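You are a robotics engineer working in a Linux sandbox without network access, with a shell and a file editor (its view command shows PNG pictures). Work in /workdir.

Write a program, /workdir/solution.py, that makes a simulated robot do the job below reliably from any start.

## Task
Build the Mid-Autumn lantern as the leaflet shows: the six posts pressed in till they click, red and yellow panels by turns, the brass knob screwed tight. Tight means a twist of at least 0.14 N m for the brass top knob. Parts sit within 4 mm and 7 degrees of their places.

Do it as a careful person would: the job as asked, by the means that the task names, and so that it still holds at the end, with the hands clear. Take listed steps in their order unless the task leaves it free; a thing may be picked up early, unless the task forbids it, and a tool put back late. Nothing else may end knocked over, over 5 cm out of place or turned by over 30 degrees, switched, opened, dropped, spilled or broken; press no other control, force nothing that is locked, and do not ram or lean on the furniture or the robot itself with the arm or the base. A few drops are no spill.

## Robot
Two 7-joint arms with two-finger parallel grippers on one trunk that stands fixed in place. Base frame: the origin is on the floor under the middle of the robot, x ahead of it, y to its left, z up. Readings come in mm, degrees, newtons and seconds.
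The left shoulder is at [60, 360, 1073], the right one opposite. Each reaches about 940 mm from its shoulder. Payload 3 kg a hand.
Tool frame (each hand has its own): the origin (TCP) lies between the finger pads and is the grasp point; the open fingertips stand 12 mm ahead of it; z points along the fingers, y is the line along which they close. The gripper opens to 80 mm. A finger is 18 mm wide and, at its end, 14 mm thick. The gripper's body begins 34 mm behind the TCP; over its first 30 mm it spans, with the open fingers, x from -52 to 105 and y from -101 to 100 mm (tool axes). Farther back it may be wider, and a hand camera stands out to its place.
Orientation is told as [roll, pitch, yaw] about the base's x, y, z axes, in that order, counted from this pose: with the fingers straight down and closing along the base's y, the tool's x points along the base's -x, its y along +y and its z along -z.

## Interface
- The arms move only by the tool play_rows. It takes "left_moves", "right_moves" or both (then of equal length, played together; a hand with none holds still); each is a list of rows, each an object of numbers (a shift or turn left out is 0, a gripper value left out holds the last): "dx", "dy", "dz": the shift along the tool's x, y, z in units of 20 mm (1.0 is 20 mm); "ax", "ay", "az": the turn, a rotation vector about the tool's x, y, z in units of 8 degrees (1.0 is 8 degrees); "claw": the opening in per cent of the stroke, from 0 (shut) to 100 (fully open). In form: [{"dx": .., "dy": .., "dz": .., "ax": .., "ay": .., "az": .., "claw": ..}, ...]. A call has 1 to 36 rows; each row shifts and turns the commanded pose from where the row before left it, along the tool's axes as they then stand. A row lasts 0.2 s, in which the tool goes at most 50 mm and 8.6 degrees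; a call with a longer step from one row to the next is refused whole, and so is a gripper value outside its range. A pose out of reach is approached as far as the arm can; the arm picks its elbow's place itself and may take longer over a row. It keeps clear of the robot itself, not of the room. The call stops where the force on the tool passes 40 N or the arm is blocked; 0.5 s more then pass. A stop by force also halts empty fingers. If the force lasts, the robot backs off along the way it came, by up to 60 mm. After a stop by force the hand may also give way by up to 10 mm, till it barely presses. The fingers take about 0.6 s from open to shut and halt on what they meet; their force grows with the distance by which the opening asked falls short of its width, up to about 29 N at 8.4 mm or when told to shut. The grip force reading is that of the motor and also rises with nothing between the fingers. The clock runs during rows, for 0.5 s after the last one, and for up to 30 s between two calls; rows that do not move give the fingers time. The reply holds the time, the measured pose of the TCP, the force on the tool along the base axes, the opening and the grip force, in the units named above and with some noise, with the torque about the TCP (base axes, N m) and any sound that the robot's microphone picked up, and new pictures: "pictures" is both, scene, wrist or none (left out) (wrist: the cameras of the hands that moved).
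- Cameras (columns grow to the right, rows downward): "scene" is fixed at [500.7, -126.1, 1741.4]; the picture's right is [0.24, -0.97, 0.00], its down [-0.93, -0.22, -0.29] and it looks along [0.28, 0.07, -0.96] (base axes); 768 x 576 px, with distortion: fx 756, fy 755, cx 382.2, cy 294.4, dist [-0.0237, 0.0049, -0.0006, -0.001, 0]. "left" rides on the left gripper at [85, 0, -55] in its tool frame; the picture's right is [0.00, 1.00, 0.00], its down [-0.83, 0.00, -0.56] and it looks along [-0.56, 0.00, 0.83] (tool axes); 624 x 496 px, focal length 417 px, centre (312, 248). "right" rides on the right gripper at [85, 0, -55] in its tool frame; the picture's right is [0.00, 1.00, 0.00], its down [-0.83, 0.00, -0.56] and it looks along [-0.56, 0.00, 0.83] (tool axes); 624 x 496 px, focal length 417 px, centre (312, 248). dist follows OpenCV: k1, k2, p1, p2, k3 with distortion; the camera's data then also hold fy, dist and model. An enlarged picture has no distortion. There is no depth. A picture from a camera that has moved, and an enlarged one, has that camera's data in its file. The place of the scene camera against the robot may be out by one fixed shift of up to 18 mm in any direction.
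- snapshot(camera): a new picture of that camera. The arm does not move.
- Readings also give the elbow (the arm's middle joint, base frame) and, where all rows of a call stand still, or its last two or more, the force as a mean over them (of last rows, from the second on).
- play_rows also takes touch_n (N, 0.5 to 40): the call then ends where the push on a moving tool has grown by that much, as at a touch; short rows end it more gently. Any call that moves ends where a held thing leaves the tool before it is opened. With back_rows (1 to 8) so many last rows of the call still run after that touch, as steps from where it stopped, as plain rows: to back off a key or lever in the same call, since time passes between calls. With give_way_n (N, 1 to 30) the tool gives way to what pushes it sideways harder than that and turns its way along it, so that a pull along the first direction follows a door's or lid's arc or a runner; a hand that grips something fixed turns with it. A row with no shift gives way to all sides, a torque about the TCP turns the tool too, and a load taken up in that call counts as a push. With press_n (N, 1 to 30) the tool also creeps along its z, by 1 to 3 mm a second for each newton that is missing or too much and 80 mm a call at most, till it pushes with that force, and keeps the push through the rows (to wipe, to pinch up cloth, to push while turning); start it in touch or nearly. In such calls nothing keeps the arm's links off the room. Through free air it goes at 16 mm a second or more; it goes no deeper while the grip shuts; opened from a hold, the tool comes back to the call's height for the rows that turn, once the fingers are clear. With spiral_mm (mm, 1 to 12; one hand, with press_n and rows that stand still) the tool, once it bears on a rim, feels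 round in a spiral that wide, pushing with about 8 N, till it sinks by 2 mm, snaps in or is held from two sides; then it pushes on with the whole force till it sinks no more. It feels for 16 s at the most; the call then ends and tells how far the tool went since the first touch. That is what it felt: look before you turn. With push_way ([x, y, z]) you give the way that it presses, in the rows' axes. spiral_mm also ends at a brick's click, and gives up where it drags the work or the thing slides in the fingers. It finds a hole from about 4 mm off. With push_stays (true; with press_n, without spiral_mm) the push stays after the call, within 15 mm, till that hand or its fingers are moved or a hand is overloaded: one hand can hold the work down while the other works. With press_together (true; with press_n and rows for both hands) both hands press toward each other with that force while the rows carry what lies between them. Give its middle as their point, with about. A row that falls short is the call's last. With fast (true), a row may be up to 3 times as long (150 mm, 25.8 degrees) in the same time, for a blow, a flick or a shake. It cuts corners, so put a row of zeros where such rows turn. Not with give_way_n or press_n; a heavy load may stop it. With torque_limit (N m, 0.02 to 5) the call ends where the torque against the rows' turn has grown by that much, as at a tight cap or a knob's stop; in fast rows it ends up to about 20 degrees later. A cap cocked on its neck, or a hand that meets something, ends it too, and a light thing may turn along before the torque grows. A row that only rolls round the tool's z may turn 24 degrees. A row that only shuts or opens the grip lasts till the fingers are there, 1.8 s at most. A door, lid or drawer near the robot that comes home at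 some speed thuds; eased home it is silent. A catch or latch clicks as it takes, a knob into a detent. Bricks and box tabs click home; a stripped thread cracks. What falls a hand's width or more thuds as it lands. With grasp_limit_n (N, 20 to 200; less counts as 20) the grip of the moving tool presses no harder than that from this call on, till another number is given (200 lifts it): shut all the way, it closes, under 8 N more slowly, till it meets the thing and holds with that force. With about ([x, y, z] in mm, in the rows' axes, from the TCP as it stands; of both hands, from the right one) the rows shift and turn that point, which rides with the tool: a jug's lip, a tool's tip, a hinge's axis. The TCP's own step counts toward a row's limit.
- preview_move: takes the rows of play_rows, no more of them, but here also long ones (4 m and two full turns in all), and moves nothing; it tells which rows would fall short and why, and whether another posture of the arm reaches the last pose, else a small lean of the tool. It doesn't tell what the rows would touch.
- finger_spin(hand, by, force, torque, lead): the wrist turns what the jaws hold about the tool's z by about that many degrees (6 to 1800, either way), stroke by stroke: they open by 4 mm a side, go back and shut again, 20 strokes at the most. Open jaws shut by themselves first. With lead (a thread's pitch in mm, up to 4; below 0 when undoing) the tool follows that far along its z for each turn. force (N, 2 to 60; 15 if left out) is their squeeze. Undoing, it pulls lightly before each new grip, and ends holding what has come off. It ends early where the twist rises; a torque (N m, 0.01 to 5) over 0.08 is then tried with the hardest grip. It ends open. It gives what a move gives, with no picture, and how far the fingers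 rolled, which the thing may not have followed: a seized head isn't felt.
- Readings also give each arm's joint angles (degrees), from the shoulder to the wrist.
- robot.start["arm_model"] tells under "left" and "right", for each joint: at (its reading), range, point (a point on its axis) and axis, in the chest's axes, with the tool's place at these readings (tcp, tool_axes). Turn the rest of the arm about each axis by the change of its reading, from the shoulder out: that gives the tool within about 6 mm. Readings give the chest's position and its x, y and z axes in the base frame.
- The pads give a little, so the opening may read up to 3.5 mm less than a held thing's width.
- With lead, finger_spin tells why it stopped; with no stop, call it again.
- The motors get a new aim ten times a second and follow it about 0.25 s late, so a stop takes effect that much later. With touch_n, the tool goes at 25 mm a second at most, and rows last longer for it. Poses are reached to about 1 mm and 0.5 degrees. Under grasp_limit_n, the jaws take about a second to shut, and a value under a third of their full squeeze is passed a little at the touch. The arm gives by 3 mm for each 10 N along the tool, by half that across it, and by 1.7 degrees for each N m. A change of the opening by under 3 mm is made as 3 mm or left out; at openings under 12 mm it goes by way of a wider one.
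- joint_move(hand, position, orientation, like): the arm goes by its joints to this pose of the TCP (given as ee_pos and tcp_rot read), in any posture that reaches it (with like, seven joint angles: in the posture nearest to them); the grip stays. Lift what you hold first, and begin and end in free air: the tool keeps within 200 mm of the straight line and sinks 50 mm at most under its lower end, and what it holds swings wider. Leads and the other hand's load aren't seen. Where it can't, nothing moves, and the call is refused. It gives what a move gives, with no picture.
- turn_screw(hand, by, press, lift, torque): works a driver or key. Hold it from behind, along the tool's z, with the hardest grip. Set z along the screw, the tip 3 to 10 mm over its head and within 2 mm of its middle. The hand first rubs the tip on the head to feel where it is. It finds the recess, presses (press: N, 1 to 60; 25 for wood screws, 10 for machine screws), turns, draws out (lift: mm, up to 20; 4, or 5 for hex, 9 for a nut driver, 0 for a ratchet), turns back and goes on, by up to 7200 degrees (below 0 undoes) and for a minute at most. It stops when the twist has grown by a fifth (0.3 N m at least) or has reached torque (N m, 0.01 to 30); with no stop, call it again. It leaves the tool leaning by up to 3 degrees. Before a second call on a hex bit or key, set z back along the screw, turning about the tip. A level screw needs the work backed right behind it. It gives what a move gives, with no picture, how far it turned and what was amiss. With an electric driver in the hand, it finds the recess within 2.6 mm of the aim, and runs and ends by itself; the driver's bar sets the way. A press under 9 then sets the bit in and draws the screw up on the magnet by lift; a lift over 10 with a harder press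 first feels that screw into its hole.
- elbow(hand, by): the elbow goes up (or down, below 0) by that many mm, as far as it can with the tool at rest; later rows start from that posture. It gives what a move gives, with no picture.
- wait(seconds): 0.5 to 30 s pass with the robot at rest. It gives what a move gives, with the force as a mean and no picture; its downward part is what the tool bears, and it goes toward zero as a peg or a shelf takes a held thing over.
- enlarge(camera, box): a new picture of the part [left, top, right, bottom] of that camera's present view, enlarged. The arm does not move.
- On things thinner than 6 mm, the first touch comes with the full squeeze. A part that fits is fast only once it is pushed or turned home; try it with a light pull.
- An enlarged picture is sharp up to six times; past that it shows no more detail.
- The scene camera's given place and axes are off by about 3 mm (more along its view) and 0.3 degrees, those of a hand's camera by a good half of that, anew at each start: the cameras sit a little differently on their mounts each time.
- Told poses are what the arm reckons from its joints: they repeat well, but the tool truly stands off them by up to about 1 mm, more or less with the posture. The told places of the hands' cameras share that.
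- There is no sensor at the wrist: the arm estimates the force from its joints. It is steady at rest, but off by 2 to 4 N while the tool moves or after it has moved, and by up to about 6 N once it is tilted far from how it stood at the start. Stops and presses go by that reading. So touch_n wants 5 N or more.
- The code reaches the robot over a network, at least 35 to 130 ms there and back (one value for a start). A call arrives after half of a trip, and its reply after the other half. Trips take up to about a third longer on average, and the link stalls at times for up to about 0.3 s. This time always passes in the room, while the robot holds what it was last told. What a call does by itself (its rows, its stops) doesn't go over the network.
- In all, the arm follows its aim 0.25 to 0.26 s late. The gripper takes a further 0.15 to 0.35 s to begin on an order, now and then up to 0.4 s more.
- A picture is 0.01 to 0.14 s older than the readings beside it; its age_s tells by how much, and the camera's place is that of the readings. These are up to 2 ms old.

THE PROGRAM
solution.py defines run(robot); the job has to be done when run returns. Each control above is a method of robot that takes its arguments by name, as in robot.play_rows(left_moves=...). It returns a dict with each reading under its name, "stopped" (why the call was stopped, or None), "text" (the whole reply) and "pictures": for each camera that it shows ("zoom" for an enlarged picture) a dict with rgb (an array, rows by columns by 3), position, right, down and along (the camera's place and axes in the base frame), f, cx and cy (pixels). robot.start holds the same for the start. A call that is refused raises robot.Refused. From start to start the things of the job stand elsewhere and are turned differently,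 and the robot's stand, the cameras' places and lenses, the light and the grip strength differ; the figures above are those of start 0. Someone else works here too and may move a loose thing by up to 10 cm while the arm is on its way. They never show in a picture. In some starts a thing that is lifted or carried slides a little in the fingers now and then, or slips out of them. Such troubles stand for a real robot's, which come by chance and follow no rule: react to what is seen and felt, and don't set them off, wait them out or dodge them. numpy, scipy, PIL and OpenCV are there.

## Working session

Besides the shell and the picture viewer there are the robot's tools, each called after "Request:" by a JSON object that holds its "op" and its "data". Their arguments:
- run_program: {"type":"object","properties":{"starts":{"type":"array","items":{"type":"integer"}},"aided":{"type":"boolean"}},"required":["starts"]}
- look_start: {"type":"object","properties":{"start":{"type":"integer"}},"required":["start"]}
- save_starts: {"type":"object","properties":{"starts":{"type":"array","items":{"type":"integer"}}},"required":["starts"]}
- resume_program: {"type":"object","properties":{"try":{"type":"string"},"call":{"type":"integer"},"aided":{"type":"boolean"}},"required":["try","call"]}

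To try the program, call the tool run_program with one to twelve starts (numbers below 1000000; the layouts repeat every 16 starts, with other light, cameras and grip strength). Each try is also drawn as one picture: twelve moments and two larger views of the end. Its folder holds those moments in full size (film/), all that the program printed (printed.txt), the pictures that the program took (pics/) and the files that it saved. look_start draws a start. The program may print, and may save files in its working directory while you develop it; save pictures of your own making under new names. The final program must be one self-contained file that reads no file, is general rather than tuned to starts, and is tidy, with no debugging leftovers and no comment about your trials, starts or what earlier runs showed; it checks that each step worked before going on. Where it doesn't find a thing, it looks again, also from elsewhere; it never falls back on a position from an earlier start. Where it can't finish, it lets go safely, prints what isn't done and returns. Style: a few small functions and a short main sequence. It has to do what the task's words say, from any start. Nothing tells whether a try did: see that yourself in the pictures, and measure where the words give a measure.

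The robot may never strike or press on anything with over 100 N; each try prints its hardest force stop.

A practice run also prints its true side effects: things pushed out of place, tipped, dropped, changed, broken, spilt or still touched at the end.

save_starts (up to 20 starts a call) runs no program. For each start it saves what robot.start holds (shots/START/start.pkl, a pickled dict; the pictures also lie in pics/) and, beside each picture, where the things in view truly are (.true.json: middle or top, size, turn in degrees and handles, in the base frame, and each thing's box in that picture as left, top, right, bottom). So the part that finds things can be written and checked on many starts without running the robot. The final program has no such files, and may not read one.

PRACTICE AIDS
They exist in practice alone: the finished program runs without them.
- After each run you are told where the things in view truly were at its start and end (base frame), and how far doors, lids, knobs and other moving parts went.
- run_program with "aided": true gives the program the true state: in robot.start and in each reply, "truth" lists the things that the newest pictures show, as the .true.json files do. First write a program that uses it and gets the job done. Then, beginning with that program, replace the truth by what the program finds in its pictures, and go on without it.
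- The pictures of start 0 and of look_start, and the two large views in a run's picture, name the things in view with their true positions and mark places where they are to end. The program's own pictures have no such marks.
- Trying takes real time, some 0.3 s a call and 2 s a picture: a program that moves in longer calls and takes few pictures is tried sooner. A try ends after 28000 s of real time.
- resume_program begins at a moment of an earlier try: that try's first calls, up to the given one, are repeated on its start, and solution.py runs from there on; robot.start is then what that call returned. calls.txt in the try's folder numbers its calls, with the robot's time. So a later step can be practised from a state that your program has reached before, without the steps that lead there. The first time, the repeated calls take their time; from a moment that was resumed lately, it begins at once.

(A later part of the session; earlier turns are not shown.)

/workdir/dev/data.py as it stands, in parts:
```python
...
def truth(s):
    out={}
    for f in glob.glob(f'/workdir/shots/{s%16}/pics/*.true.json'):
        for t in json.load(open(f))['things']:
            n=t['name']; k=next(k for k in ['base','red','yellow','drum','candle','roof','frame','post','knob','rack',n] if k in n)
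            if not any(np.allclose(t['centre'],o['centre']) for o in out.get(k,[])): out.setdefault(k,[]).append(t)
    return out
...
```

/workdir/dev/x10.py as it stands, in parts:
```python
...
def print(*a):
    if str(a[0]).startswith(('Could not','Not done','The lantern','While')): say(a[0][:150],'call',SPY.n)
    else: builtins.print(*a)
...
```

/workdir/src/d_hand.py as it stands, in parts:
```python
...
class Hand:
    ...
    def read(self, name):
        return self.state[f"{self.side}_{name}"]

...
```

```bash
cd /workdir && cat src/e_bench.py src/f_carry.py
```

```text
# ---------------------------------------------------------------- the workplace

WHOLE_TABLE, WORKPLACE = ((530, 925), (-700, 700)), ((545, 870), (-540, 500))
ON_TABLE = 5, 5, 0, 0, 0, 3  # how far a thing may be off, along and about its x, y, z
IN_HAND = {"candle": (1.5, 1, 1.5, 0.5, 1, 0.5), "drum": (1.5, 1, 1.5, 0, 0, 0), "post": (1.5, 1, 3, 0.5, 3, 0.5),
           "panel": (1.5, 1, 3, 0.5, 5, 0.5), "frame": (1.5, 1, 2, 0.5, 4, 0.5), "roof": (1.5, 1, 2, 0.5, 1, 0.5),
           "knob": (1.5, 1, 3, 0, 0, 0)}
SLIPS = {"post": [(7, 0), (14, 0), (21, 0)], "panel": [(5, -3), (10, -6)], "knob": [(6, 0)]}  # slide and swing
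SEEN = 0.3  # a thing is there if this share of its edges agrees
FOUND = 0.55  # or, where it may lie any way round, if its shape matches so well


class Bench:
    """The hands, and each thing with its place on what carries it: the table, a hand or another thing."""

    def __init__(self, robot):
        self.left, self.right = self.hands = Hand(robot, "left"), Hand(robot, "right")
        self.things, self.lost, self.fence = {}, set(), NOWHERE
        self.surveys, self.holds_tried, self.last_pick = 0, [], None

    def origin(self, carrier):
        if carrier is None:
            return np.eye(4)
        return getattr(self, carrier).measured() if carrier in ("left", "right") else self.where(carrier)

    def where(self, name):
        carrier, at = self.things[name]
        return self.origin(carrier) @ at

    def note(self, name, at, carrier=None):
        self.things[name] = carrier, inv(self.origin(carrier)) @ at

    def lose(self, name):
        self.note(name, self.where(name))
        self.lost.add(name)

    def holder(self, name):
        return next((hand for hand in self.hands if self.things[name][0] == hand.side), None)

    def carried_by(self, carrier):
        return [name for name in self.things if self.things[name][0] == carrier]

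    def cloud(self, *without):
        """Points all over the things, but for the lost and the named ones and what they carry."""
        names = [name for name, (carrier, _) in self.things.items() if not {name, carrier} & {*without, *self.lost}]
        return np.vstack([NOWHERE] + [bulk(name, self.where(name)) for name in names])

    def obstacles(self, *without):
        hands = [hand.points(slice(None), 12) for hand in self.hands if self.carried_by(hand.side)]
        return np.vstack([self.cloud(*without), self.fence] + hands)

    def use(self, hand):
        """Gets the other hand out of the way, and this one into a good posture."""
        other = self.left if hand is self.right else self.right
        if not other.resting() and not self.carried_by(other.side):
            other.rest()
        if hand.contorted() and not self.carried_by(hand.side):
            hand.rest()
        return hand

    def overview(self, hand, y):
        self.use(hand).travel([600, y, 1085, 0, 10, 0])
        hand.grip(80)
        return hand.snapshot()

    def survey(self):
        """Pictures of the whole workplace, from other points each time."""
        aside = (0, 35, -35)[self.surveys % 3]
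        self.surveys += 1
        return [self.overview(hand, y + aside) for hand, y in
                ((self.right, -330), (self.right, -90), (self.left, 50), (self.left, 290))]


def unhidden(model, at, eye, cloud):
    """The edges that no point of the cloud hides from the eye."""
    sight, cloud = apply(at, model[:, :3]) - eye, cloud - eye
    along = unit(sight) @ cloud.T
    hides = ((cloud ** 2).sum(1) - along ** 2 < 10) & (along < norm(sight, axis=1)[:, None] - 8)
    return model[~hides.any(1)]


def measure(bench, hand, name):
    """Fits a thing in a close-up from where the hand stands, and notes its place if the fit is good.

    Gives the share of its edges that agree, or None if too few of them can be seen from there.
    """
    carrier, at = bench.things[name][0], bench.where(name)
    held = carrier == hand.side
    model = EDGES.get("held " * held + kind(name), EDGES[kind(name)])
    view = hand.close_up(apply(at, model[:, :3]), 9 + 6 * held + model[:, 6].max())
    others = np.vstack([bulk(other, bench.where(other)) for other in bench.things.keys() - bench.lost - {name}]
                       + [hand.points(FINGERS, 4.6)])
    pivot = place(*apply(inv(at), hand.measured()[:3, 3]) * held)
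    best, agree = at, None
    for slide, swing in [(0, 0)] + SLIPS.get(kind(name), []) * held:
        guess, edges_seen = at @ pivot @ place(z=-slide, pitch=swing), turned(model, inv(pivot))
        edges_seen = unhidden(edges_seen, guess, view.eye, others)
        edges_seen = edges_seen[outline(view, edges_seen, guess)[2] > 0]
        if len(edges_seen) >= 15 and (agree or 0) < 0.8:
            guess = shifted(view, edges_seen, guess, 5 if held else 9)
            found, share = fit([view], edges_seen, guess, IN_HAND[kind(name)] if held else ON_TABLE, 3)
            if agree is None or share > agree + 0.06:
                best, agree = found @ inv(pivot), share
    print("   measured", name, agree and round(agree, 2), (inv(at) @ best)[:3, 3])
    if agree and agree > (0.6 if held else 0.4):
        bench.note(name, best, carrier)
    return agree


def confirm(bench, hand, name, least=SEEN):
    agree = measure(bench, hand, name)
    if agree is not None and agree < least:
        raise Trouble(f"the {kind(name)} is not where it should be")


def find(bench, views, name, area):
    at, score = search(views, name, area, taken=bench.cloud())
    print(name, at[:2, 3], score)
    if score < 0.7:
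        raise Trouble(f"the {name} is not to be seen")
    bench.note(name, at)


def find_all(bench):
    views, bench.things = bench.survey(), {}
    find(bench, views, "base", WORKPLACE)
    bench.things["rod"] = "base", place()
    middle = bench.where("base")[1, 3]
    zone = WORKPLACE[0], (middle - 430, middle + 480)  # other work goes on to either side
    for name in ("frame", "roof", "post rack", "panel rack", "drum", "candle"):
        find(bench, views, name, zone)
    bench.note("knob", max((search([view], "knob", zone) for view in views), key=lambda found: found[1])[0])
    faces = [apply(bench.where("panel rack"), grid(range(-14, 15, 4), y, range(100, 118, 4))) for y in PANEL_SEATS]
    redness = [np.nanmean([view.colour("red", face) for view in views]) for face in faces]
    for i, seat in enumerate(np.argsort(redness)[::-1]):  # panels 0 to 2 are the red ones
        bench.things[f"panel {i}"] = "panel rack", place(0, PANEL_SEATS[seat], 12)
        bench.things[f"post {i}"] = "post rack", place(0, POST_SEATS[i], 12)
    cloud = bench.cloud()
    back, right, left = cloud[:, 0].max() + 12, min(cloud[:, 1].min() - 30, middle - 430), max(cloud[:, 1].max() + 30, middle + 450)
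    bench.fence = np.vstack([grid(back, np.arange(right, left, 12), np.arange(TABLE, 1000, 12)),
                             grid(np.arange(TABLE_EDGE, back, 12), (right, left), TABLE - 10),
                             grid(np.arange(TABLE_EDGE + 190, back, 12), (right, left), np.arange(TABLE, TABLE + 90, 12))])


def fit_mount(views, name, at, mount):
    """Fits a thing and the camera's mounting together, beginning with the shift that makes the views agree."""
    rough = [search([view], name, around(at[:3, 3], 25), heading(at[:, 0]))[0] for view in views]
    at = place(*np.mean(rough, 0)[:3, 3], heading(rough[0][:, 0]))
    mount[:2] += np.mean([view.axes[:2] @ (at - seen)[:3, 3] for view, seen in zip(views, rough)], 0)
    return fit(views, EDGES[name], at, (3, 3, 0.5, 0, 0, 3), 4, mount)


def calibrate(bench, hand, name):
    """Finds how the camera sits on the hand, from pictures of a thing taken all round."""
    at, views, mount = bench.where(name), [], hand.mount.copy()
    outward = heading(at[:3, 3] - bench.use(hand).shoulder)
    for turn, pitch, distance, aside in ((10, 0, 380, 125), (10, 0, 380, -125), (-160, 30, 360, 125), (-160, 30, 360, -125)):
        yaw = outward + turn * hand.sign
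        hand.travel(watching(at[:3, 3] + polar(aside, yaw + 90), distance, yaw, pitch))
        views.append(hand.close_up(apply(at, ring(85, 15))))
    at, agree = fit_mount(views, name, at, mount)
    print(hand.side, "mount", mount.round(2), agree, at[:3, 3].round(2), heading(at[:, 0]))
    if agree < 0.62:
        bench.lose(name)
        raise Trouble(f"the {name} is not where it should be")
    hand.mount = mount
    bench.note(name, at)


def around(point, reach):
    return [(max(c - reach, low), min(c + reach, high)) for c, (low, high) in zip(point, WHOLE_TABLE)]


def look_round(bench, point):
    """Brings the handier camera to four places over a point, and gives its hand at each."""
    tours = []
    for hand, turn, pitch in itertools.product(bench.hands, range(-135, 136, 45), (20, 34, 45)):
        middle = watching(point, 340, hand.mid_yaw(point) + turn, pitch)
        poses = [middle + np.r_[aside, 0, 0, 0] for aside in ring(105, 0, 4, middle[3] + 45)]
        tours.append((min(*map(hand.ease, poses), 60) - abs(pitch - 34) + 30 * hand.mount.any(), hand, poses))
    _, hand, poses = max(tours, key=lambda tour: tour[0])
    for pose in poses:
        if bench.use(hand).reaches(pose, 10):
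            hand.travel(at_height(pose, CLEAR + 10))
            hand.grip(80)
            yield hand


def locate(bench, name, guess):
    """Looks closely how a loose thing stands or lies near the guessed place. Tells if it is there."""
    points = bulk(name, guess)
    views = [hand.close_up(points, 30) for hand in look_round(bench, points.mean(0))]
    at, score = hunt(views, name, around(points.mean(0), 50), bench.cloud(name))
    print("   located", name, round(score, 2), bulk(name, at).mean(0), "tilt", round(tilt(at)), "heading", round(heading(at[:, 2])))
    if score > FOUND:
        bench.note(name, at)
        bench.lost.discard(name)
    return score > FOUND


def look_at(bench, name):
    if not locate(bench, name, bench.where(name)):
        bench.lose(name)
        raise Trouble(f"the {kind(name)} is not where it was")


# ---------------------------------------------------------------- picking up and putting down

class Hold(namedtuple("Hold", "x z yaw pitch width spare skew cost", defaults=(0, 0))):
    """The pose of a hand on a thing, the width between the pads, and how much wider they open."""

    @property
    def matrix(self):
        return place(yaw=self.yaw) @ place(self.x, 0, self.z, roll=self.skew) @ tool((0, 0, 0, 0, self.pitch))


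def side_holds(alongs, leans, depths, width, skews=(0,), yaw=0):
    """Holds across a fallen part: so far along it, leaning so to its top, with the fingertips so deep past its axis."""
    return [Hold(way * (polar(1, abs(lean)) @ (12, 9, 0) - depth), along, yaw, way * (90 - lean),
                 width + abs(skew) / 5, 14, skew, abs(skew) / 10 + 3 * (depth < max(depths)))
            for along, lean, depth, skew, way in itertools.product(alongs, leans, depths, skews, (1, -1))]


# Holds on a standing part. A lean lets the hand pass the rod, or reach farther.
HOLDS = {
    "candle": [Hold(0, 79, 0, pitch, 16, 20) for pitch in (45, 55)],
    "drum": [Hold(0, 84, 0, pitch, 15, 20) for pitch in (45, 55)],
    "base": [Hold(0, 190, yaw, pitch, 4.7, 25) for pitch in (20, -20, 35, -35) for yaw in range(0, 360, 20)],
    "post": [Hold(0, 111, 0, pitch, 12, 14) for pitch in (0, 12, -12, 22, -22, 30, -30)],
    "panel": [Hold(9.5, 117.5, 0, 30, 3.2, 8), Hold(12, 117.5, 0, 25, 3.2, 8)],
    "frame": [Hold(34, 13.5, 0, 0, 6.2, 14)],
    "roof": [Hold(0, 43 + abs(pitch) / 10, 0, pitch, 25, 20) for pitch in (0, 12, -12, 22, -22)],
    "knob": [Hold(0, 16, 0, 0, 21, 16), Hold(0, 22, 0, 0, 21, 16, cost=6)],
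}
LEANS = 0, 15, -15, 30, -30, 42, -42
SIDE_HOLDS = {
    "candle": side_holds((34, 54, 74), LEANS, (7, 2.5), 17) + side_holds((7,), LEANS[:5], (8,), 37),
    "drum": side_holds((62,), (0, 20, -20), (5,), 53) + side_holds((79,), (0, 20), (8,), 15),
    "knob": side_holds((9.5,), (0, 20, -20, 40, -40), (8.5, 2), 21, (0, 15, -15, 30, -30)),
    "post": side_holds((12, 30, 50, 70, 90, 110), LEANS, (10, 4.5), 12),
    "panel": side_holds((15, 35, 58), LEANS, (8, 2.2), 47, yaw=90) + side_holds((15, 35, 58), LEANS, (-10,), 3.2),
}
# Holds by which a fallen part can be stood on the table, or which leave its top free for the other hand.
RIGHTING = {
    "candle": side_holds((72,), (35, 42), (7, 3), 17)[1::2],
    "drum": [Hold(0, 84, 0, pitch, 15, 14) for pitch in (-45, -55)],
    "knob": side_holds((13.5,), (46,), (9.3,), 21)[1::2],
    **{name: [hold for hold in SIDE_HOLDS[name] if 60 <= abs(hold.pitch) <= 105 and hold.z <= (70 if hold.pitch < 0 else 15)]
       for name in ("post", "panel")},
}
Plan = namedtuple("Plan", "hand hold hang start end")  # hang: how far the thing is below the hand on the way


def clearance(pose, opening, cloud):
    """The least distance from the hand to the points, and from its body to the table."""
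    boxes = hand_boxes(opening)
    local = apply(inv(tool(pose)), cloud)
    local = local[(abs(local[:, :2]) < 115).all(1) & (local[:, 2] < 25), None]
    outside = np.maximum(boxes[:, 0] - local, local - boxes[:, 1])
    gaps = norm(np.maximum(outside, 0), axis=2) + np.minimum(outside.max(2), 0)
    return min(gaps.min(initial=99), lowest(pose, opening, BODY) - TABLE)


def ways(hand, hold, name, places, cloud):
    """The poses in which the hand has this hold on a thing at these places, with merit and hang; the best first."""
    found, matrix, opening = [], hold.matrix, hold.width + hold.spare
    for at in [at @ turn for at in places for turn in TURNS.get(kind(name), ROUND)]:
        if (at @ matrix)[2, 2] > -0.44:
            continue
        pose = hand.pose_of(at @ matrix, hand.mid_yaw(at[:3, 3]))
        hang = 0 if name == "base" else pose[2] - bulk(name, at)[:, 2].min()  # the base is never lifted high
        ease = min(hand.ease(pose), hand.ease(at_height(pose, CLEAR + hang)))
        if ease > 0 and lowest(pose, opening, FINGERS) > TABLE - 0.5:
            merit = min(clearance(pose, opening, cloud), ease / 2, 10) + min(ease, 120) / 100
            if merit > 1.5:
                found.append((merit - abs(pose[4]) / 10 - abs(pose[5]) / 5, hang, pose))
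    return sorted(found, key=lambda way: -way[0])


def plan(bench, name, goals, holds, hands=None):
    """Chooses a hand, its hold, and its poses where the thing is and at one of the goals."""
    cloud, options = bench.obstacles(name), []
    for hand, hold in itertools.product(hands or bench.hands, holds[kind(name)]):
        starts = ways(hand, hold, name, [bench.where(name)], cloud) if hand is not bench.holder(name) else []
        ends = ways(hand, hold, name, goals, cloud) if starts else []
        if ends:
            cost = hold.cost + 1.5 * bench.holds_tried.count(hold) + 1.5 * hand.resting() + 5 * (not hand.mount.any())
            options.append((min(starts[0][0], ends[0][0]) + starts[0][0] / 20 - cost, hand, hold, starts, ends))
    for _, hand, hold, *both in sorted(options, key=lambda option: -option[0])[:12]:
        hang = max(found[0][1] for found in both)
        poses = [next((way[2] for way in found[:4] if bench.use(hand).reaches(way[2], hang)), None) for found in both]
        if all(pose is not None for pose in poses):
            print("plan", name, hand.side, np.array(hold), [round(f[0][0], 1) for f in both], *poses)
            bench.holds_tried.append(hold)
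            return Plan(hand, hold, hang, *poses)
    raise NoWay(f"there is no way to carry the {kind(name)}")


def check_grip(hand, hold):
    if not hold.width * 0.5 - 1.5 < hand.read("gripper_width") < hold.width + 4:
        raise Trouble("it is not between the fingers")


def close_on(bench, name, route):
    """Looks at the thing from above, and grips it. Gives the pose aimed at, and the thing's place in the hand."""
    hand, hold, _, pose, _ = route
    bench.note(name, tool(pose) @ inv(hold.matrix), bench.things[name][0])
    if name != "base" and tilt(bench.where(name)) < 5:  # at the base's rod the hand leans too far to see its foot
        confirm(bench, hand, name)
        pose = hand.pose_of(bench.where(name) @ hold.matrix)
    hand.grip(hold.width + (24 if bench.holder(name) else hold.spare))
    hand.move(backed(pose, 32))
    if hand.lower(pose, 25) > 2.5:
        raise Trouble("the fingers met something on the way down")
    off = apply(inv(hand.measured()), pose[:3])
    hand.grip(0)
    print("picked", name, hand.read("gripper_width"), off)
    check_grip(hand, hold)
    return pose, place(off[0], 0, off[2]) @ inv(hold.matrix)


def pick(bench, name, route):
    """Takes hold of a thing, on the table or out of the other hand."""
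    giver = bench.holder(name)
    bench.use(route.hand).travel(at_height(backed(route.start, 60 if giver else 32), CLEAR + 10))
    try:
        pose, grasp = close_on(bench, name, route)
    except Trouble:
        if not giver:
            bench.lose(name)
        raise
    bench.last_pick = route._replace(start=pose), bench.things[name][0]
    bench.things[name] = route.hand.side, grasp
    if giver:
        giver.grip(giver.read("gripper_width") + 24)
        giver.move(giver.pose_of(giver.aim @ place(z=-60)))
        giver.rest()


def let_go(bench, name, route, at, carrier=None):
    hand, width = route.hand, route.hand.read("gripper_width")
    hand.grip(width + 3.4, width + route.hold.spare)  # the first gap is too narrow to topple in
    bench.note(name, at, carrier)
    hand.move(backed(hand.pose, 32), at_height(backed(hand.pose, 32), CLEAR + 10))


def set_down(bench, name, route):
    hand, hold, *_, end = route
    check_grip(hand, hold)
    if hand.lower(raised(end, -0.5)) > 15:
        raise Trouble("it met something on the way down")
    let_go(bench, name, route, tool(end) @ inv(hold.matrix))


def fetch(bench, name, route, pose):
    pick(bench, name, route)
    route.hand.move(backed(route.hand.pose, 25), pace=15)
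    route.hand.travel(pose, route.hang)
    check_grip(route.hand, route.hold)


def carry(bench, name, route):
    """Takes a thing to another place on the table."""
    fetch(bench, name, route, raised(route.end, 20))
    set_down(bench, name, route)


def free_spots(cloud, room, wish):
    """Places on the table that are so far from all the points, the nearest to the wish first."""
    spots = grid(np.arange(TABLE_EDGE + np.clip(room, 70, 95), 850, 10), np.arange(-500, 450, 10), TABLE)
    between = (spots[:, 1] > cloud[:, 1].min()) & (spots[:, 1] < cloud[:, 1].max())
    spots = spots[between & (KDTree(cloud[:, :2]).query(spots[:, :2])[0] > room)]
    if not len(spots):
        raise NoWay("there is no free place")
    return spots[np.argsort(norm((spots[:, :2] - wish) * (4, 1), axis=1))]
```

```bash
cd /workdir && cat src/f_room.py src/g_lantern.py src/h_recover.py src/z_main.py; cat dev/x10.py dev/hooks.py dev/x12.py
```

```text
# ---------------------------------------------------------------- making ready

FLIP = Hold(4, 16.5, 0, 46, 21, 14)


def lay_aside(bench, name, room, wish, keep_clear=NOWHERE):
    """Takes a thing to a free place near the wished one."""
    spots = free_spots(np.vstack([bench.cloud(name), keep_clear]), room, wish)[:16:4]
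    if "knob" in name:
        find_knob(bench)
        name = knob_name(bench)
    carry(bench, name, plan(bench, name, [place(*spot, yaw) for spot in spots for yaw in (90, 120, 240, 270)]))


def low_way(start, site, cloud):
    """The bent line along which the base keeps farthest from the points."""
    rim = apply(start, np.linspace(ring(83, 0, 6), ring(83, 0, 6, 60), 8).reshape(-1, 3)) - start[:3, 3]
    bends = grid(range(-90, 91, 15), range(-90, 91, 15), 0)
    middles = (start[:3, 3] + site) / 2 + bends
    lines = np.hstack([np.linspace(start[:3, 3], middles, 12, axis=1), np.linspace(middles, site, 12, axis=1)])
    gaps = KDTree(cloud[:, :2]).query((lines[:, :, None] + rim)[..., :2])[0].min(2)
    best = np.argmin(np.exp(-gaps / 4).sum(1) + norm(bends, axis=1) / 1000)
    print("way", lines[best, 11], site, gaps[best].round())
    return lines[best]


def clear_site(bench):
    """Chooses where to build, within easy reach, and clears that place and the way to it."""
    cloud = bench.cloud("base", "frame", knob_name(bench))
    site = free_spots(cloud, 103, (635, -100))[0]
    line = low_way(bench.where("base"), site, cloud)
    keep_clear = np.vstack([line, (line[:, None] + ring(90, 0, 40)).reshape(-1, 3)])
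    if norm(line - bench.where("frame")[:3, 3], axis=1).min() < 180:
        lay_aside(bench, "frame", 90, (630, site[1] + 180), keep_clear)
    if norm(site - bench.where(knob_name(bench))[:3, 3]) < 250:
        aside = 45, (610, site[1] + 300), keep_clear
        try:
            lay_aside(bench, knob_name(bench), *aside)
        except NoWay:  # then one hand passes it to the other
            lay_aside(bench, knob_name(bench), 45, site[:2])
            lay_aside(bench, knob_name(bench), *aside)
    return line


def bring_base_near(bench):
    """Carries the base by its rod, just above the table, and turns it so that all its slots can be reached."""
    line = clear_site(bench)
    site, yaw = line[-1], heading(bench.where("base")[:, 0])
    turn = wrap(heading(site - bench.right.shoulder) + 15 - yaw, 60)
    hand, hold, _, end = route = plan(bench, "base", [place(*site, yaw + turn)])
    pick(bench, "base", route)
    start = raised(hand.pose, 15)
    hand.move(start, *(start + np.r_[spot - line[0], 0, 0] for spot in (line[11], site)), raised(end, 15), pace=20)
    set_down(bench, "base", route)


def stand_knob(bench):
    """Takes the knob with the hand leaning one way, and sets it down with the hand leaning the other."""
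    for _ in range(4):
        find_knob(bench)
        if "knob" in bench.things:
            return
        spot = bench.where("lying knob")[:3, 3]
        goals = [place(*spot + (0, 0, 3), yaw, 16) @ inv(LYING) for yaw in range(0, 360, 30)]
        try:
            carry(bench, "lying knob", plan(bench, "lying knob", goals, [FLIP]))
        except NoWay:
            lay_aside(bench, "lying knob", 140, (610, spot[1]))
    raise Trouble("the knob does not stand up")


# ---------------------------------------------------------------- the steps of the leaflet

# name: heights above its seat at which it first meets the lantern and at which it is let go,
# and how far short of that it may stop
ENTRIES = {"candle": (187, 25, 3), "drum": (167, 5, 3), "post": (12, 0, 6), "panel": (12, -0.7, 4),
           "frame": (67, 0, 3), "roof": (54, 0, 4), "knob": (12, 6.4, 8)}
NUDGES = (0, 0), (0, 0), (0.9, 0), (-0.9, 0), (0, 0.7), (0, -0.7)
TIGHT = 0.15  # N m


def steer(bench, hand, name, goal, entry):
    """Brings the held thing just over its entry, steering by the measured pose. Gives the pose for the goal."""
    grasp = bench.things[name][1]
    pose = hand.pose_of(goal @ inv(grasp))
    pose[:3] += (goal - tool(pose) @ grasp)[:3, 3]
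    hand.move(np.r_[pose[:2], hand.pose[2], pose[3:]])
    for height in (18, 12, 7, 2.5):
        if hand.lower(raised(pose, entry + height), 25 if height == 18 else 3) > 3:
            break
        error = (goal - bench.where(name))[:2, 3]
        pose[:2] += error * (1 if height == 18 else 0.7)
    print("   steered", error @ goal[:2, :2])
    return pose


def seat_part(bench, name, route, carrier, seat, finish):
    """Lines the held thing up with its seat by eye and lowers it there by feel."""
    hand, hold, _, end = route
    entry, release, slack = ENTRIES[kind(name)]
    hand.heard = ""
    for nudge in NUDGES:
        hand.move(at_height(end, max(890, end[2] - hold.z - release + entry + 30) + hold.z))
        check_grip(hand, hold)
        confirm(bench, hand, name, 0.6)
        confirm(bench, hand, carrier)
        pose = raised(steer(bench, hand, name, bench.where(carrier) @ seat @ place(*nudge), entry), release)
        short = hand.lower(raised(pose, max(entry - 8 - release, 0)), 3)
        if short < 2:
            short = hand.lower(pose, 5 if entry < 100 else 12)
        else:
            short = hand.measured()[2, 3] - pose[2]
        print("   short", short, hand.read("wrist_force"))
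        if short < slack and finish(hand, pose):
            return
    raise Trouble("it does not go into its place")


def put_on(bench, name, seat, carrier, finish):
    """Takes a part and sets it at its seat on the carrier. Gives the hand that did it."""
    release = ENTRIES[kind(name)][1]
    hand, hold, _, end = route = plan(bench, name, [bench.where(carrier) @ seat @ place(z=release)])
    seat = inv(bench.where(carrier)) @ tool(raised(end, -release)) @ inv(hold.matrix)
    pick(bench, name, route)
    hand.move(raised(hand.pose, 25), pace=15)
    hand.travel(at_height(end, CLEAR + hold.hang), hold.hang)
    seat_part(bench, name, route, carrier, seat, finish)
    let_go(bench, name, route, bench.where(carrier) @ seat, carrier)
    return hand


def check_again(bench, name):
    """Looks from elsewhere if a part sits on the lantern."""
    hand = look_down(bench, bench.where(name)[:3, 3] + (0, 60, 30))
    if (measure(bench, hand, name) or 0) < SEEN:
        bench.lose(name)
        raise Trouble("it has not stayed in its place")
    return hand


def install(bench, name, seat, finish=lambda hand, pose: True):
    """Puts a part on the base, and looks if it has stayed there."""
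    if bench.things[name][0] == "base":
        check_again(bench, name)
    else:
        hand = put_on(bench, name, seat, "base", finish)
        measure(bench, hand, "base")
        confirm(bench, hand, name)


def press_home(hand, _):
    """Presses harder and harder till the post clicks."""
    depth = 0
    while "snap" not in hand.heard and depth < 32 and hand.read("wrist_force")[2] < 31:
        step = 4 if depth else 8
        hand.push(step)
        depth += step
    print("   pressed", depth, hand.read("wrist_force"), hand.heard)
    hand.relax()
    if "snap" not in hand.heard:
        raise Trouble("it did not click")
    return True


def start_thread(hand, pose):
    """Pushes the knob over the rod's tip, turns it back, and then forward into the thread."""
    hand.push(4)
    short = hand.measured()[2, 3] - pose[2]
    hand.relax()
    print("   over the tip", short)
    if short < 2.5:
        hand.spin(hand.pose[3] - hand.mid_yaw(hand.pose[:3]) - 120)
        hand.push(2)
        hand.spin(240)
        hand.relax()
    return short < 2.5


def stroke(hand, start, sweep):
    """Turns the knob, in the end pressing on it so that the lantern stays. Gives the twist (N m) reached."""
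    hand.spin(hand.pose[3] - hand.mid_yaw(hand.pose[:3]) - start)
    if hand.grip(0) < 17:
        raise Trouble("the knob is not between the fingers")
    hand.spin(sweep)
    hand.push(5)
    hand.spin(48)
    twist = hand.read("wrist_torque")[2]
    hand.grip(36)
    twist -= hand.read("wrist_torque")[2]
    hand.push(-5)
    print("   stroke", start, sweep, round(twist, 2), hand.read("ee_pos"), hand.heard)
    return twist


def screw_tight(bench, hand):
    """Runs the knob down by long strokes; short ones, gripping it from three sides by turns, make it tight."""
    top = apply(bench.where("rod"), (0, 0, 209))
    pose = np.r_[top, hand.mid_yaw(top) + wrap(hand.pose[3] - hand.mid_yaw(top)), 0]
    hand.travel(at_height(pose, CLEAR + 20))
    hand.grip(36)
    if hand.lower(pose, 25) > 3:
        raise Trouble("the fingers met something on the way down")
    twists = np.zeros(6)  # the last ones; a single reading is too rough to go by
    for count in range(45):
        loose = twists[-3:].max() < 0.08
        twists = np.r_[twists[1:], stroke(hand, 120, 192) if loose else stroke(hand, 80 * (count % 3) - 60, 0)]
        if (twists >= TIGHT).sum() >= 2 and min(twists[:3].mean(), twists[3:].mean()) > TIGHT / 2:
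            return
    raise Trouble("the knob does not get tight")


def fit_knob(bench):
    if bench.things[knob_name(bench)][0] == "rod":
        hand = check_again(bench, "knob")
    else:
        stand_knob(bench)
        hand = put_on(bench, "knob", place(z=192), "rod", start_thread)
    screw_tight(bench, hand)


# ---------------------------------------------------------------- when something has gone wrong

def put_back(bench, hand):
    """Puts back what the hand still holds, or notes that it is lost."""
    hand.resync()
    for name in bench.carried_by(hand.side):
        route, carrier = bench.last_pick
        if hand.read("gripper_width") < 1.5:
            bench.lose(name) if name != "base" else bench.note(name, place(*hand.pose[:2], TABLE, heading(bench.where(name)[:, 0])))
        elif name == "base":
            set_down(bench, name, route._replace(end=np.r_[hand.pose[:2], route.start[2], hand.pose[3:]]))
        else:
            hand.travel(raised(route.start, 45), route.hold.hang + 20)
            hand.lower(route.start)
            let_go(bench, name, route, tool(route.start) @ inv(route.hold.matrix), carrier)


def lift_clear(bench, hand):
    if hand.pose[2] < CLEAR + 20:
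        hand.grip(min(hand.read("gripper_width") + 4, 80))
        hand.move(at_height(hand.pose, CLEAR + 20))


def find_fallen(bench, name):
    """Looks if a post or panel has dropped back into its rack."""
    (hand, hold, start, _), rack = bench.last_pick
    bench.use(hand).travel(at_height(start, CLEAR + 10))
    bench.note(name, tool(start) @ inv(hold.matrix), rack)
    del bench.lost[name]
    if (measure(bench, hand, name) or 0) < 0.5:
        bench.lose(name)


def look_again(bench):
    """Notes the loose things that have been moved, and finds those that were lost."""
    views = bench.survey()
    for name in bench.carried_by(None) + list(bench.lost):
        if kind(name) in ("post", "panel"):
            find_fallen(bench, name)
            continue
        form, last = "knob" if "knob" in name else name, bench.lost[name] if name in bench.lost else bench.where(name)
        at, score = search(views, form, around(last, 170), heading(last[:, 0]), bench.cloud(name))
        still = likeness(views, MARKS[form][1], grid(*[range(-6, 7, 2)] * 3) + (*last[:2, 3], heading(last[:, 0]))).max()
        print("   again", name, round(still, 2), round(score, 2), at[:2, 3], round(norm((at - last)[:2, 3])))
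        if score > 0.75 and (name in bench.lost or score > still + 0.12):
            bench.lost.pop(name, None)
            bench.note(name, at)
    if bench.lost:
        raise Trouble(f"the {' and the '.join(bench.lost)} cannot be found")


def recover(bench):
    for hand in bench.hands:
        put_back(bench, hand)
        lift_clear(bench, hand)
    if bench.things:
        look_again(bench)


# ---------------------------------------------------------------- the job

def steps(bench):
    """The steps in the leaflet's order: what each one is, the function that does it, and its arguments."""
    yield "find the parts", find_all
    yield "check the left camera", calibrate, bench.left, "frame"
    yield "put on the candle", install, "candle", place(z=17)
    yield "put on the drum", install, "drum", place(z=37)
    yield "bring the base within reach", bring_base_near
    yield "check the right camera", calibrate, bench.right, "base"
    for i, angle in enumerate(SIXTHS):
        yield f"press in post {i + 1}", install, f"post {i}", place(*polar(68, angle, 17)), press_home
    for i, angle in enumerate((30, 150, 270, 90, 210, 330)):
        yield f"slide in panel {i + 1}", install, f"panel {i}", place(*polar(58.9, angle, 17), angle + 90)
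    yield "put on the frame", install, "frame", place(z=137)
    yield "put on the roof", install, "roof", place(z=150)
    yield "screw the knob tight", fit_knob


def persist(bench, title, step, *arguments):
    """Tries a step, and after a trouble puts things right and tries it again. Tells if it worked."""
    bench.holds_tried = []
    for attempt in range(6):
        try:
            if attempt:
                recover(bench)
            step(bench, *arguments)
            return True
        except (Trouble, bench.left.robot.Refused) as trouble:
            print(f"Could not {title}: {trouble}.")
    return False


def withdraw(bench):
    """Lets go, and takes both hands out of the way."""
    for hand, action in itertools.product(bench.hands, (put_back, lift_clear, lambda _, hand: hand.rest())):
        try:
            action(bench, hand)
        except (Trouble, hand.robot.Refused) as trouble:
            print(f"While withdrawing: {trouble}.")


def run(robot):
    bench = Bench(robot)
    to_do = list(steps(bench))
    while to_do and persist(bench, *to_do[0]):
        del to_do[0]
    withdraw(bench)
    print(f"Not done: {', '.join(step[0] for step in to_do)}." if to_do else "The lantern is built.")

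def save(bench,i):
    try: dump(bench,f's{i}')
    except Exception as e: print('save failed',repr(e))
class Skip(Exception): pass
_find_fallen=find_fallen
def find_fallen(bench,name):
    p=np.r_[bench.lost[name][:2,3],TABLE]; _find_fallen(bench,name)
    if name not in bench.lost: return
    save(bench,f'lost{SPY.n}'); say('LOST',name,p,'call',SPY.n)
    for d in ((-70,-110,0),(50,-110,0),(50,110,0),(-70,110,0)):
        h=look_down(bench,p+d); h.grip(80); h.snapshot()
    del bench.lost[name]; raise Skip
import contextlib,sys,traceback,builtins
OUT=sys.stdout; FIRST=0; LAST=99; START=None
def say(*a): builtins.print(*a); builtins.print(*a,file=OUT)
def print(*a):
    if str(a[0]).startswith(('Could not','Not done','The lantern','While')): say(a[0][:150],'call',SPY.n)
    else: builtins.print(*a)
_persist,_recover,_run,_Bench=persist,recover,run,Bench
def recover(bench): save(bench,f't{SPY.n}'); _recover(bench)
def persist(bench,title,*a):
    i=[s[0] for s in steps(bench)].index(title)
    if not FIRST<=i<=LAST: return True
    print('==',i,title,'call',SPY.n,'t',max(h.state['time'] for h in bench.hands)); save(bench,i)
    try: return _persist(bench,title,*a)
    except Skip: say('SKIP',title); return True
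def job(bench):
    globals()['Bench']=lambda robot: bench
    with open('full.txt','w',buffering=1) as f, contextlib.redirect_stdout(f):
        try: _run(SPY)
        except Exception: say(traceback.format_exc()[-600:])
def run(robot): job(Bench(Spy(robot)))
import pickle, time
from PIL import Image
np.set_printoptions(precision=2, suppress=True, linewidth=200, legacy='1.25')
class Spy:
    """dev only: numbers the calls, logs them, keeps the pictures"""
    def __init__(s, robot, first=0): s.r, s.start, s.Refused, s.n = robot, robot.start, robot.Refused, first; s.drop=None; s.log=open('log.txt','w'); globals()['SPY']=s
    def __getattr__(s, name):
        def call(**k):
            t=time.time(); cut=False
            if s.drop is not None and name=='play_rows':   # practice only: let the part fall at a chosen row
                key=next(a for a in k if 'moves' in a); rows=k[key]
                if len(rows)>8 and s.armed():
                    w=s.last[key[:-6]+'_gripper_width']; i=min(s.drop,len(rows)-1)
                    k[key]=[dict(x) for x in rows[:i+3]]+[{'claw':0},{},{}]; k[key][i]['claw']=(w+4)/.8; cut=True; s.drop=None
            r = getattr(s.r, name)(**k); s.n += 1
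            if cut: r['stopped']='the held thing left the tool (practice drop)'
            h = 'left' if 'left_moves' in k or 'left' in (k.get('hand'), k.get('camera')) else 'right'
            opts = {a: b for a, b in k.items() if 'moves' not in a}
            if name in ('snapshot','enlarge'):
                for p in r['pictures'].values(): p['n']=s.n
                line=str([a for a in r if a not in('pictures','text')])+str(r.get(h+'_ee_pos',''))
            elif name=='preview_move': line=r['text'][:150].replace('\n',' ')
            else: line = f"t{r['time']} {r[h+'_ee_pos']} {r[h+'_tcp_rot']} F{r[h+'_wrist_force']} w{r[h+'_gripper_width']} g{r[h+'_gripper_force']} q{r[h+'_joint angles']} {(r['stopped'] or '')[:110]} {r.get('heard','')}"
            if r.get('truth') and name in ('snapshot','enlarge'):
                with open('truth.txt','a') as f: f.write(f"{s.n} {r['truth']}\n")
            s.log.write(f"{s.n} {h[0]} {name} {len(k.get(h+'_moves',[]))} {opts} {line} [{time.time()-t:.1f}s]\n"); s.log.flush(); s.last=r if 'time' in r else s.__dict__.get('last')
            return r
        return call
_View = View
class View(_View):
    def __init__(s, picture, white, mount):
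        super().__init__(picture, white, mount); s.raw = picture['rgb']; s.n = picture.get('n',0)
        pickle.dump((dict(picture, rgb=cv2.imencode('.png',picture['rgb'])[1]), white, mount.copy()), open(f'v{s.n:04d}.pkl', 'wb'))
_fit = fit
def fit(views, model, at, *a, **k):
    out, agree = _fit(views, model, at, *a, **k)
    for v in views:
        im = v.raw.copy(); px, _, sc = outline(v, model, out)
        for u in px[sc > 0]: cv2.circle(im, tuple(int(c) for c in np.clip(u,-99,9999) * 16), 20, (0, 255, 255), -1, cv2.LINE_AA, 4)
        cv2.putText(im, f'{v.n} {agree:.2f}', (5, 490), 0, 0.8, (255, 255, 255), 2)
        Image.fromarray(im).save(f'f{v.n:04d}.jpg', quality=88)
    SPY.log.write(f'   fit {[v.n for v in views]} {out[:3,3]} rpy{Rotation.from_matrix(out[:3,:3]).as_euler("xyz",degrees=True)} moved{out[:3,3]-at[:3,3]} agree {agree:.2f}\n')
    return out, agree
def dump(bench, name='bench'):
    d={k:v for k,v in bench.__dict__.items() if k not in('left','right','hands')}
    d['holds_tried']=[tuple(h) for h in d['holds_tried']]
    if d['last_pick']:
        r,c=d['last_pick']; d['last_pick']=(r.hand.side,tuple(r.hold),r.start,r.end),c
    pickle.dump(dict(n=SPY.n, bench=d, hands=[{k:v for k,v in h.__dict__.items() if k not in('robot','state')} for h in bench.hands]), open(name+'.pkl','wb'))
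def restore(robot, d):
    bench = Bench(Spy(robot, d['n'])); bench.__dict__.update(d['bench'])
    for h, s in zip(bench.hands, d['hands']): h.__dict__.update(s)
    bench.holds_tried=[Hold(*h) for h in bench.holds_tried]
    if bench.last_pick:
        (side,hold,a,b),c=bench.last_pick; bench.last_pick=Plan(getattr(bench,side),Hold(*hold),a,b),c
    return bench
def run(robot):
    import contextlib,sys,traceback,random
    bench=Bench(Spy(robot)); out=sys.stdout; random.seed(int(robot.start['left_ee_pos'][0]*10))
    SPY.armed=lambda: bench.carried_by('left') or bench.carried_by('right')
    S=list(steps(bench))
    with open('full.txt','w',buffering=1) as f, contextlib.redirect_stdout(f):
      for i in (0,1,2,3,4,5,6,12,7,13,8,14,9,15):
        step,*args=S[i]; bench.holds_tried=[]
        k=SPY.drop=random.choice((1,1,2,2,3,5,7,9)) if step is install else None
        try: step(bench,*args)
        except Trouble as e:
            if 'practice' not in str(e): print('TROUBLE',i,str(e)[:70],file=out); SPY.drop=None
            for h in bench.hands: free_hand(bench,h)
            for name in list(bench.lost):
                p=np.r_[bench.lost[name][:2,3],TABLE]; n0=SPY.n; dump(bench,f'slost{n0}'); T=[]
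                for d in ((-70,-110,0),(50,-110,0),(50,110,0),(-70,110,0)):
                    try: h=look_down(bench,np.minimum(p+d,(830,999,999))); h.grip(80); h.snapshot()
                    except Trouble: h.resync()
                print('LOST',name,k,p,n0,SPY.n); del bench.lost[name]
        except Exception: print(traceback.format_exc()[-500:],file=out); break
```

```bash
cd /workdir && cat dev/load.py dev/dry.py dev/findall.py dev/dryall.sh dev/build.py dev/final.py dev/sub.py; ls runs | tail -15; head -c 700 runs/036_start68/truth.txt
```

```text
import glob,sys
sys.path.insert(0,'/workdir/dev')
from data import *
from PIL import Image
for f in sorted(glob.glob('/workdir/src/[a-y]_*.py')): exec(compile(open(f).read(),f,'exec'))
def dots_(view,rgb,P,col=(0,255,255),r=1):
    for u in view.pixels(np.array(P,float)): cv2.circle(rgb,tuple(int(a) for a in np.clip(u,-99,9999)*16),int(r*16),col,-1,cv2.LINE_AA,4)
def sheet(ims,name,cols=3,sc=.8):
    ims=[cv2.resize(i,(int(624*sc),int(496*sc)),interpolation=cv2.INTER_AREA) for i in ims]
    while len(ims)%cols: ims.append(ims[0]*0)
    Image.fromarray(np.vstack([np.hstack(ims[i:i+cols]) for i in range(0,len(ims),cols)])).save(name)
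def view(run,n,mount=None):
    p,w,m=pickle.load(open(glob.glob(f'/workdir/runs/{run}*/v{n:04d}.pkl')[0],'rb')); p['rgb']=cv2.imdecode(p['rgb'],1)
    v=View(p,w,m if mount is None else mount); v.raw=p['rgb']; return v
def overlay(v,model,M):
    im=v.raw.copy(); px,n,s=outline(v,model,M)
    for u in px[s>0]: cv2.circle(im,tuple(int(a) for a in np.clip(u,-99,9999)*16),20,(0,255,255),-1,cv2.LINE_AA,4)
    return im
def rpy(M): return Rotation.from_matrix(M[:3,:3]).as_euler('xyz',degrees=True)
np.set_printoptions(precision=2, suppress=True, linewidth=200, legacy='1.25')
def surv_views(s):
    sv=survey(s); w={}
    out=[]
    for i,(h,p) in enumerate(sv):
        k=i//2; w.setdefault(k,table_colour(p)); v=View(p,w[k],np.zeros(6)); v.raw=p['rgb']; out.append(v)
    return out
class FakeRobot:
    start={f'{s}_{k}':v for s,y in(('left',450),('right',-450)) for k,v in(('ee_pos',[480,y,1080]),('tcp_rot',[0,0,0]),('gripper_width',80),('joint angles',[0]*7))}

import re
def handstate(run,n):
    last=None
    for l in open(glob.glob(f'/workdir/runs/{run}*/log.txt')[0]):
        m=re.match(r'(\d+) (\w) play_rows.* t[\d.]+ (\[.*?\]) (\[.*?\]).* w([\d.]+)',l)
        if m and int(m[1])<n: last=tool([*eval(m[3]),*eval(m[4])[::-1]]),float(m[5])
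    return last
def fingers_at(H,w): return apply(H, np.vstack([grid(*np.linspace(low, high, 5).T) for low, high in hand_boxes(w)[:6]]))
# dry.py [layouts] : runs the whole job without a simulator: planning, reach and clearance along every row
exec(open('/workdir/dev/load.py').read()); exec(open('/workdir/src/z_main.py').read())
import time,io,contextlib,traceback
LAY=pickle.load(open('/workdir/tmp/layouts.pkl','rb'))
class Dry:
    class Refused(Exception): pass
    def __init__(s):
        s.start=dict(FakeRobot.start); s.st=dict(s.start,stopped=None,heard='snap',text='',left_wrist_force=[0,0,0],right_wrist_force=[0,0,0])
        s.M={h:tool([480,y,1080,0,0]) for h,y in(('left',450),('right',-450))}; s.rows=0; s.calls=0; s.worst=(99,); s.ease=(999,); s.target=()
    def preview_move(s,**k): return dict(text='')
    def finger_spin(s,**k): return dict(s.st,stopped='tight')
    def play_rows(s,**k):
        h='left' if 'left_moves' in k else 'right'; hand=getattr(s.bench,h); s.calls+=1
        held=[n for n,(c,_) in s.bench.things.items() if c==h]
        cloud=s.bench.cloud(*held,*s.target) if s.bench.things else np.zeros((0,3))
        for r in k[h+'_moves']:
            s.rows+=1; g=lambda *n:np.array([r.get(a,0) for a in n]); D=np.eye(4); D[:3,3]=g('dx','dy','dz')*20; D[:3,:3]=Rotation.from_rotvec(g('ax','ay','az')*8,degrees=True).as_matrix()
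            s.M[h]=s.M[h]@D
            if 'claw' in r: s.st[h+'_gripper_width']=r['claw']*.8 or s.width
            if 'dx' in r:
                p=hand.pose_of(s.M[h],hand.mid_yaw(s.M[h][:3,3])); s.ease=min(s.ease,(round(hand.ease(p)),tuple(p.round())))
                if p[2]<1010: s.worst=min(s.worst,(round(clearance(p,s.st[h+'_gripper_width'],cloud),1),tuple(p.round())))
        M=s.M[h]@np.diag([-1,1,-1,1]); s.st[h+'_ee_pos']=M[:3,3].copy(); s.st[h+'_tcp_rot']=rpy(M)
        hand.heard='snap'; return dict(s.st)
_plan=plan
def plan(bench,name,*a,**k):
    r=_plan(bench,name,*a,**k); R.width=r.hold.width; R.target=(name,); return r
def measure(bench,hand,name): return 1.0
def screw_tight(bench,hand): pass
_carry=carry
def carry(bench,name,route):
    _carry(bench,name,route)
    if route.hold==FLIP: at=bench.where(name)@LYING; del bench.things[name]; bench.note('knob',place(*at[:2,3],720))
def find_all(bench): bench.things,bench.fence=dict(LAY[S][0],rod=('base',place())),LAY[S][1]
Hand.close_up=lambda *a,**k:None
_search=search
def find_knob(bench): pass
def fit(views,model,at,play,window=4,mount=None):
    if mount is not None: mount[:]=0.01
    return at,1.0
verbose='-v' in sys.argv
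for S in [int(a) for a in sys.argv[1:] if a!='-v'] or range(16):
    R=Dry(); bench=R.bench=Bench(R); t=time.time(); out=[]
    for step,*args in steps(bench):
        buf=io.StringIO(); R.worst=(99,); R.ease=(999,); label=step.__name__+' '+' '.join(a for a in args if isinstance(a,str))
        try:
            with contextlib.redirect_stdout(buf): step(bench,*args)
        except Trouble as e:
            print(S,'TROUBLE',label,e,'\n'+buf.getvalue()); break
        plans=[l for l in buf.getvalue().splitlines() if l.startswith(('plan','way'))]
        if verbose: print(label,'clear',R.worst[0],'ease',R.ease[0],*plans,sep='  ')
        elif R.worst[0]<2.7 or R.ease[0]<8: print('  ',S,label,'clear',R.worst[0],np.array(R.worst[1:]),'ease',R.ease[0],np.array(R.ease[1:]))
        out+=[l.split(' (')[0].split()[-1][0] for l in plans if l[0]=='p']
    print(S,'base',bench.where('base')[:2,3],''.join(out),'rows',R.rows,'calls',R.calls,round(time.time()-t),'s',flush=True)
exec(open('/workdir/dev/load.py').read())
import time
out={}
for s in range(16):
    b=Bench(FakeRobot()); vs=surv_views(s); b.survey=lambda: vs
    import io,contextlib
    buf=io.StringIO(); t=time.time()
    with contextlib.redirect_stdout(buf): find_all(b)
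    T=truth(s)
    errs={k:norm(b.where(k)[:2,3]-T[k][0]['centre'][:2]).round(1) for k in('base','frame','roof','drum','candle')}
    errs['posts']=max(min(norm(b.where(f'post {i}')[:2,3]-t['centre'][:2]) for i in range(6)) for t in T['post']).round(1)
    errs['red']=max(min(norm(b.where(f'panel {i}')[:2,3]-t['centre'][:2]) for i in range(3)) for t in T['red']).round(1)
    sc=[round(float(l.split()[-1]),2) for l in buf.getvalue().splitlines()]
    print(s,{k:float(v) for k,v in errs.items()},sc,b.where('lying knob')[:2,3],round(time.time()-t,1))
    k=b.where('lying knob'); best=None
    for v in vs:
        at,score=search([v],MARKS['lying knob'][1],360,[(c-15,c+15) for c in k[:2,3]])
        if best is None or score>best[1]: best=at,score
    print('    knob',best[0][:2,3],heading(best[0][:,0]).round(),best[1].round(2))
    b.note('lying knob',best[0])
    out[s]=(b.things,b.fence)
pickle.dump(out,open('/workdir/tmp/layouts.pkl','wb'))
cd /workdir; export OMP_NUM_THREADS=1 OPENBLAS_NUM_THREADS=1
timeout 550 python dev/dry.py 0 1 2 3 4 5 6 7 > tmp/dry_a.txt 2>&1 &
timeout 550 python dev/dry.py 8 9 10 11 12 13 14 15 > tmp/dry_b.txt 2>&1; wait; cat tmp/dry_a.txt tmp/dry_b.txt | cut -c1-220
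# build.py [main file] : concatenates src/[a-y]_*.py (+ dev hooks and an experiment's main) into solution.py
import sys,glob
text=''.join(open(f).read() for f in sorted(glob.glob('/workdir/src/[a-y]_*.py')))
for f in sys.argv[1:]: text+='\n'+open(f).read()
open('/workdir/solution.py','w').write(text); compile(text,'solution.py','exec'); print(text.count('\n'),'lines')
# final.py : builds the clean solution.py (no development prints)
import glob,re
parts=[open(f).read() for f in sorted(glob.glob('/workdir/src/[a-y]_*.py'))]
text=re.sub(r'(?m)^ *print\(.*\n','',''.join(parts))+open('/workdir/src/z_main.py').read()
open('/workdir/solution.py','w').write(text); compile(text,'solution.py','exec'); print(text.count('\n'),'lines; longest',max(map(len,text.splitlines())))
def sub(p,*pairs):
    p=p if '/' in p else __import__('glob').glob(f'/workdir/src/{p}*.py')[0]
    s=open(p).read()
    for a,b in pairs:
        assert s.count(a)==1,(p,s.count(a),a)
        s=s.replace(a,b)
    open(p,'w').write(s)
033_start9
034_start65
035_start65
036_start68
036_start69
036_start70
036_start71
036_start72
036_start73
036_start74
036_start75
036_start76
036_start77
036_start78
036_start79
4 [{'name': 'lantern base', 'centre': [815.0, -23.0, 822.0], 'size': [166.0, 144.0, 204.0], 'yaw': -92.0, 'tilt': 0, 'foot_top_z': [720.0, 924.0]}, {'name': 'red silk panel', 'centre': [676.0, -141.0, 790.0], 'size': [48.0, 4.0, 116.0], 'yaw': -19.0, 'tilt': 1, 'foot_top_z': [732.0, 848.0]}, {'name': 'yellow silk panel', 'centre': [640.0, -247.0, 790.0], 'size': [48.0, 4.0, 116.0], 'yaw': -19.0, 'tilt': 1, 'foot_top_z': [732.0, 848.0]}, {'name': 'red silk panel', 'centre': [665.0, -175.0, 790.0], 'size': [48.0, 4.0, 116.0], 'yaw': -19.0, 'tilt': 1, 'foot_top_z': [732.0, 848.0]}, {'name': 'shadow drum', 'centre':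 [655.0, 227.0, 759.0], 'size': [54.0, 54.0, 79.0], 'yaw': -7.0, 'tilt': 0, 'foot
```

View /workdir/start0/pics/000_scene.png

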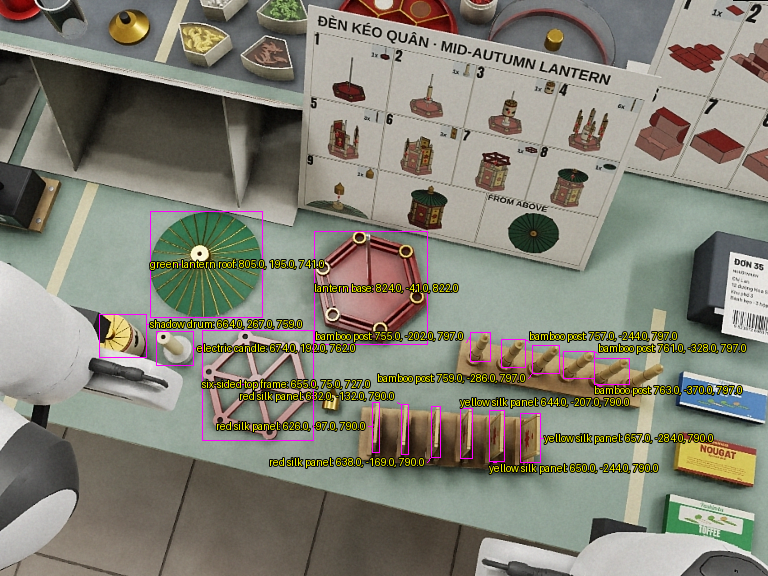

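```bash
cd /workdir && cat > tmp/moves.py <<'E'
import glob,re,numpy as np
for d in sorted(glob.glob('runs/03[0-6]_*')):
    try: L=open(d+'/truth.txt').read().splitlines(); F=open(d+'/full.txt').read()
    except Exception: continue
    steps=[(int(m[3]),m[2]) for m in re.finditer(r'== (\d+) (.*?) call (\d+)',F)]
    last={}; out=[]
    for l in L:
        n,t=l.split(' ',1); n=int(n)
        for o in eval(t):
            k=o['name']
            if 'post' in k or 'panel' in k: continue
            c=np.array(o['centre'])
            if k in last and abs(c[2]-last[k][1][2])<4 and np.linalg.norm(c-last[k][1])>25 and c[2]<770:
                st=[s for a,s in steps if a<=n]
                out.append(f"{k.split()[-1]} {last[k][0]}-{n} {(c-last[k][1])[:2]} [{st[-1][:22] if st else ''}]")
            last[k]=(n,c)
    if out: print(d[5:],'; '.join(out))
E
python tmp/moves.py | cut -c1-250; grep -l -i "someone" runs/03*/*.txt | head -3
```

```text
032_start61 frame 77-88 [-6. 93.] [bring_base_near]
032_start62 frame 77-89 [ 14. 128.] [bring_base_near]
032_start64 frame 76-99 [-25. 134.] [calibrate base]
032_start65 frame 79-90 [-1. 66.] [bring_base_near]
032_start66 frame 77-88 [15. 23.] [bring_base_near]
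033_start12 frame 72-83 [ 6. 37.] []
033_start13 drum 51-60 [-79. -84.] []; drum 73-85 [26. 45.] []; frame 73-85 [-6. 93.] []
033_start6 frame 82-94 [-22. 124.] []
033_start9 frame 72-83 [-26.  74.] []
036_start68 frame 76-86 [  2. 130.] [bring the base within ]
036_start69 frame 74-84 [-7. 41.] [bring the base within ]; frame 528-537 [18. 31.] [put on the frame]
036_start70 frame 123-134 [-22. 123.] [bring the base within ]
036_start72 frame 79-91 [ 19. 209.] [bring the base within ]
036_start73 frame 77-87 [-25.  75.] [bring the base within ]
036_start74 frame 79-89 [-14.  65.] [bring the base within ]
036_start76 frame 77-88 [ 5. 51.] [bring the base within ]
036_start77 frame 78-89 [-7. 94.] [bring the base within ]
036_start78 frame 88-99 [ 14. 207.] [bring the base within ]
```

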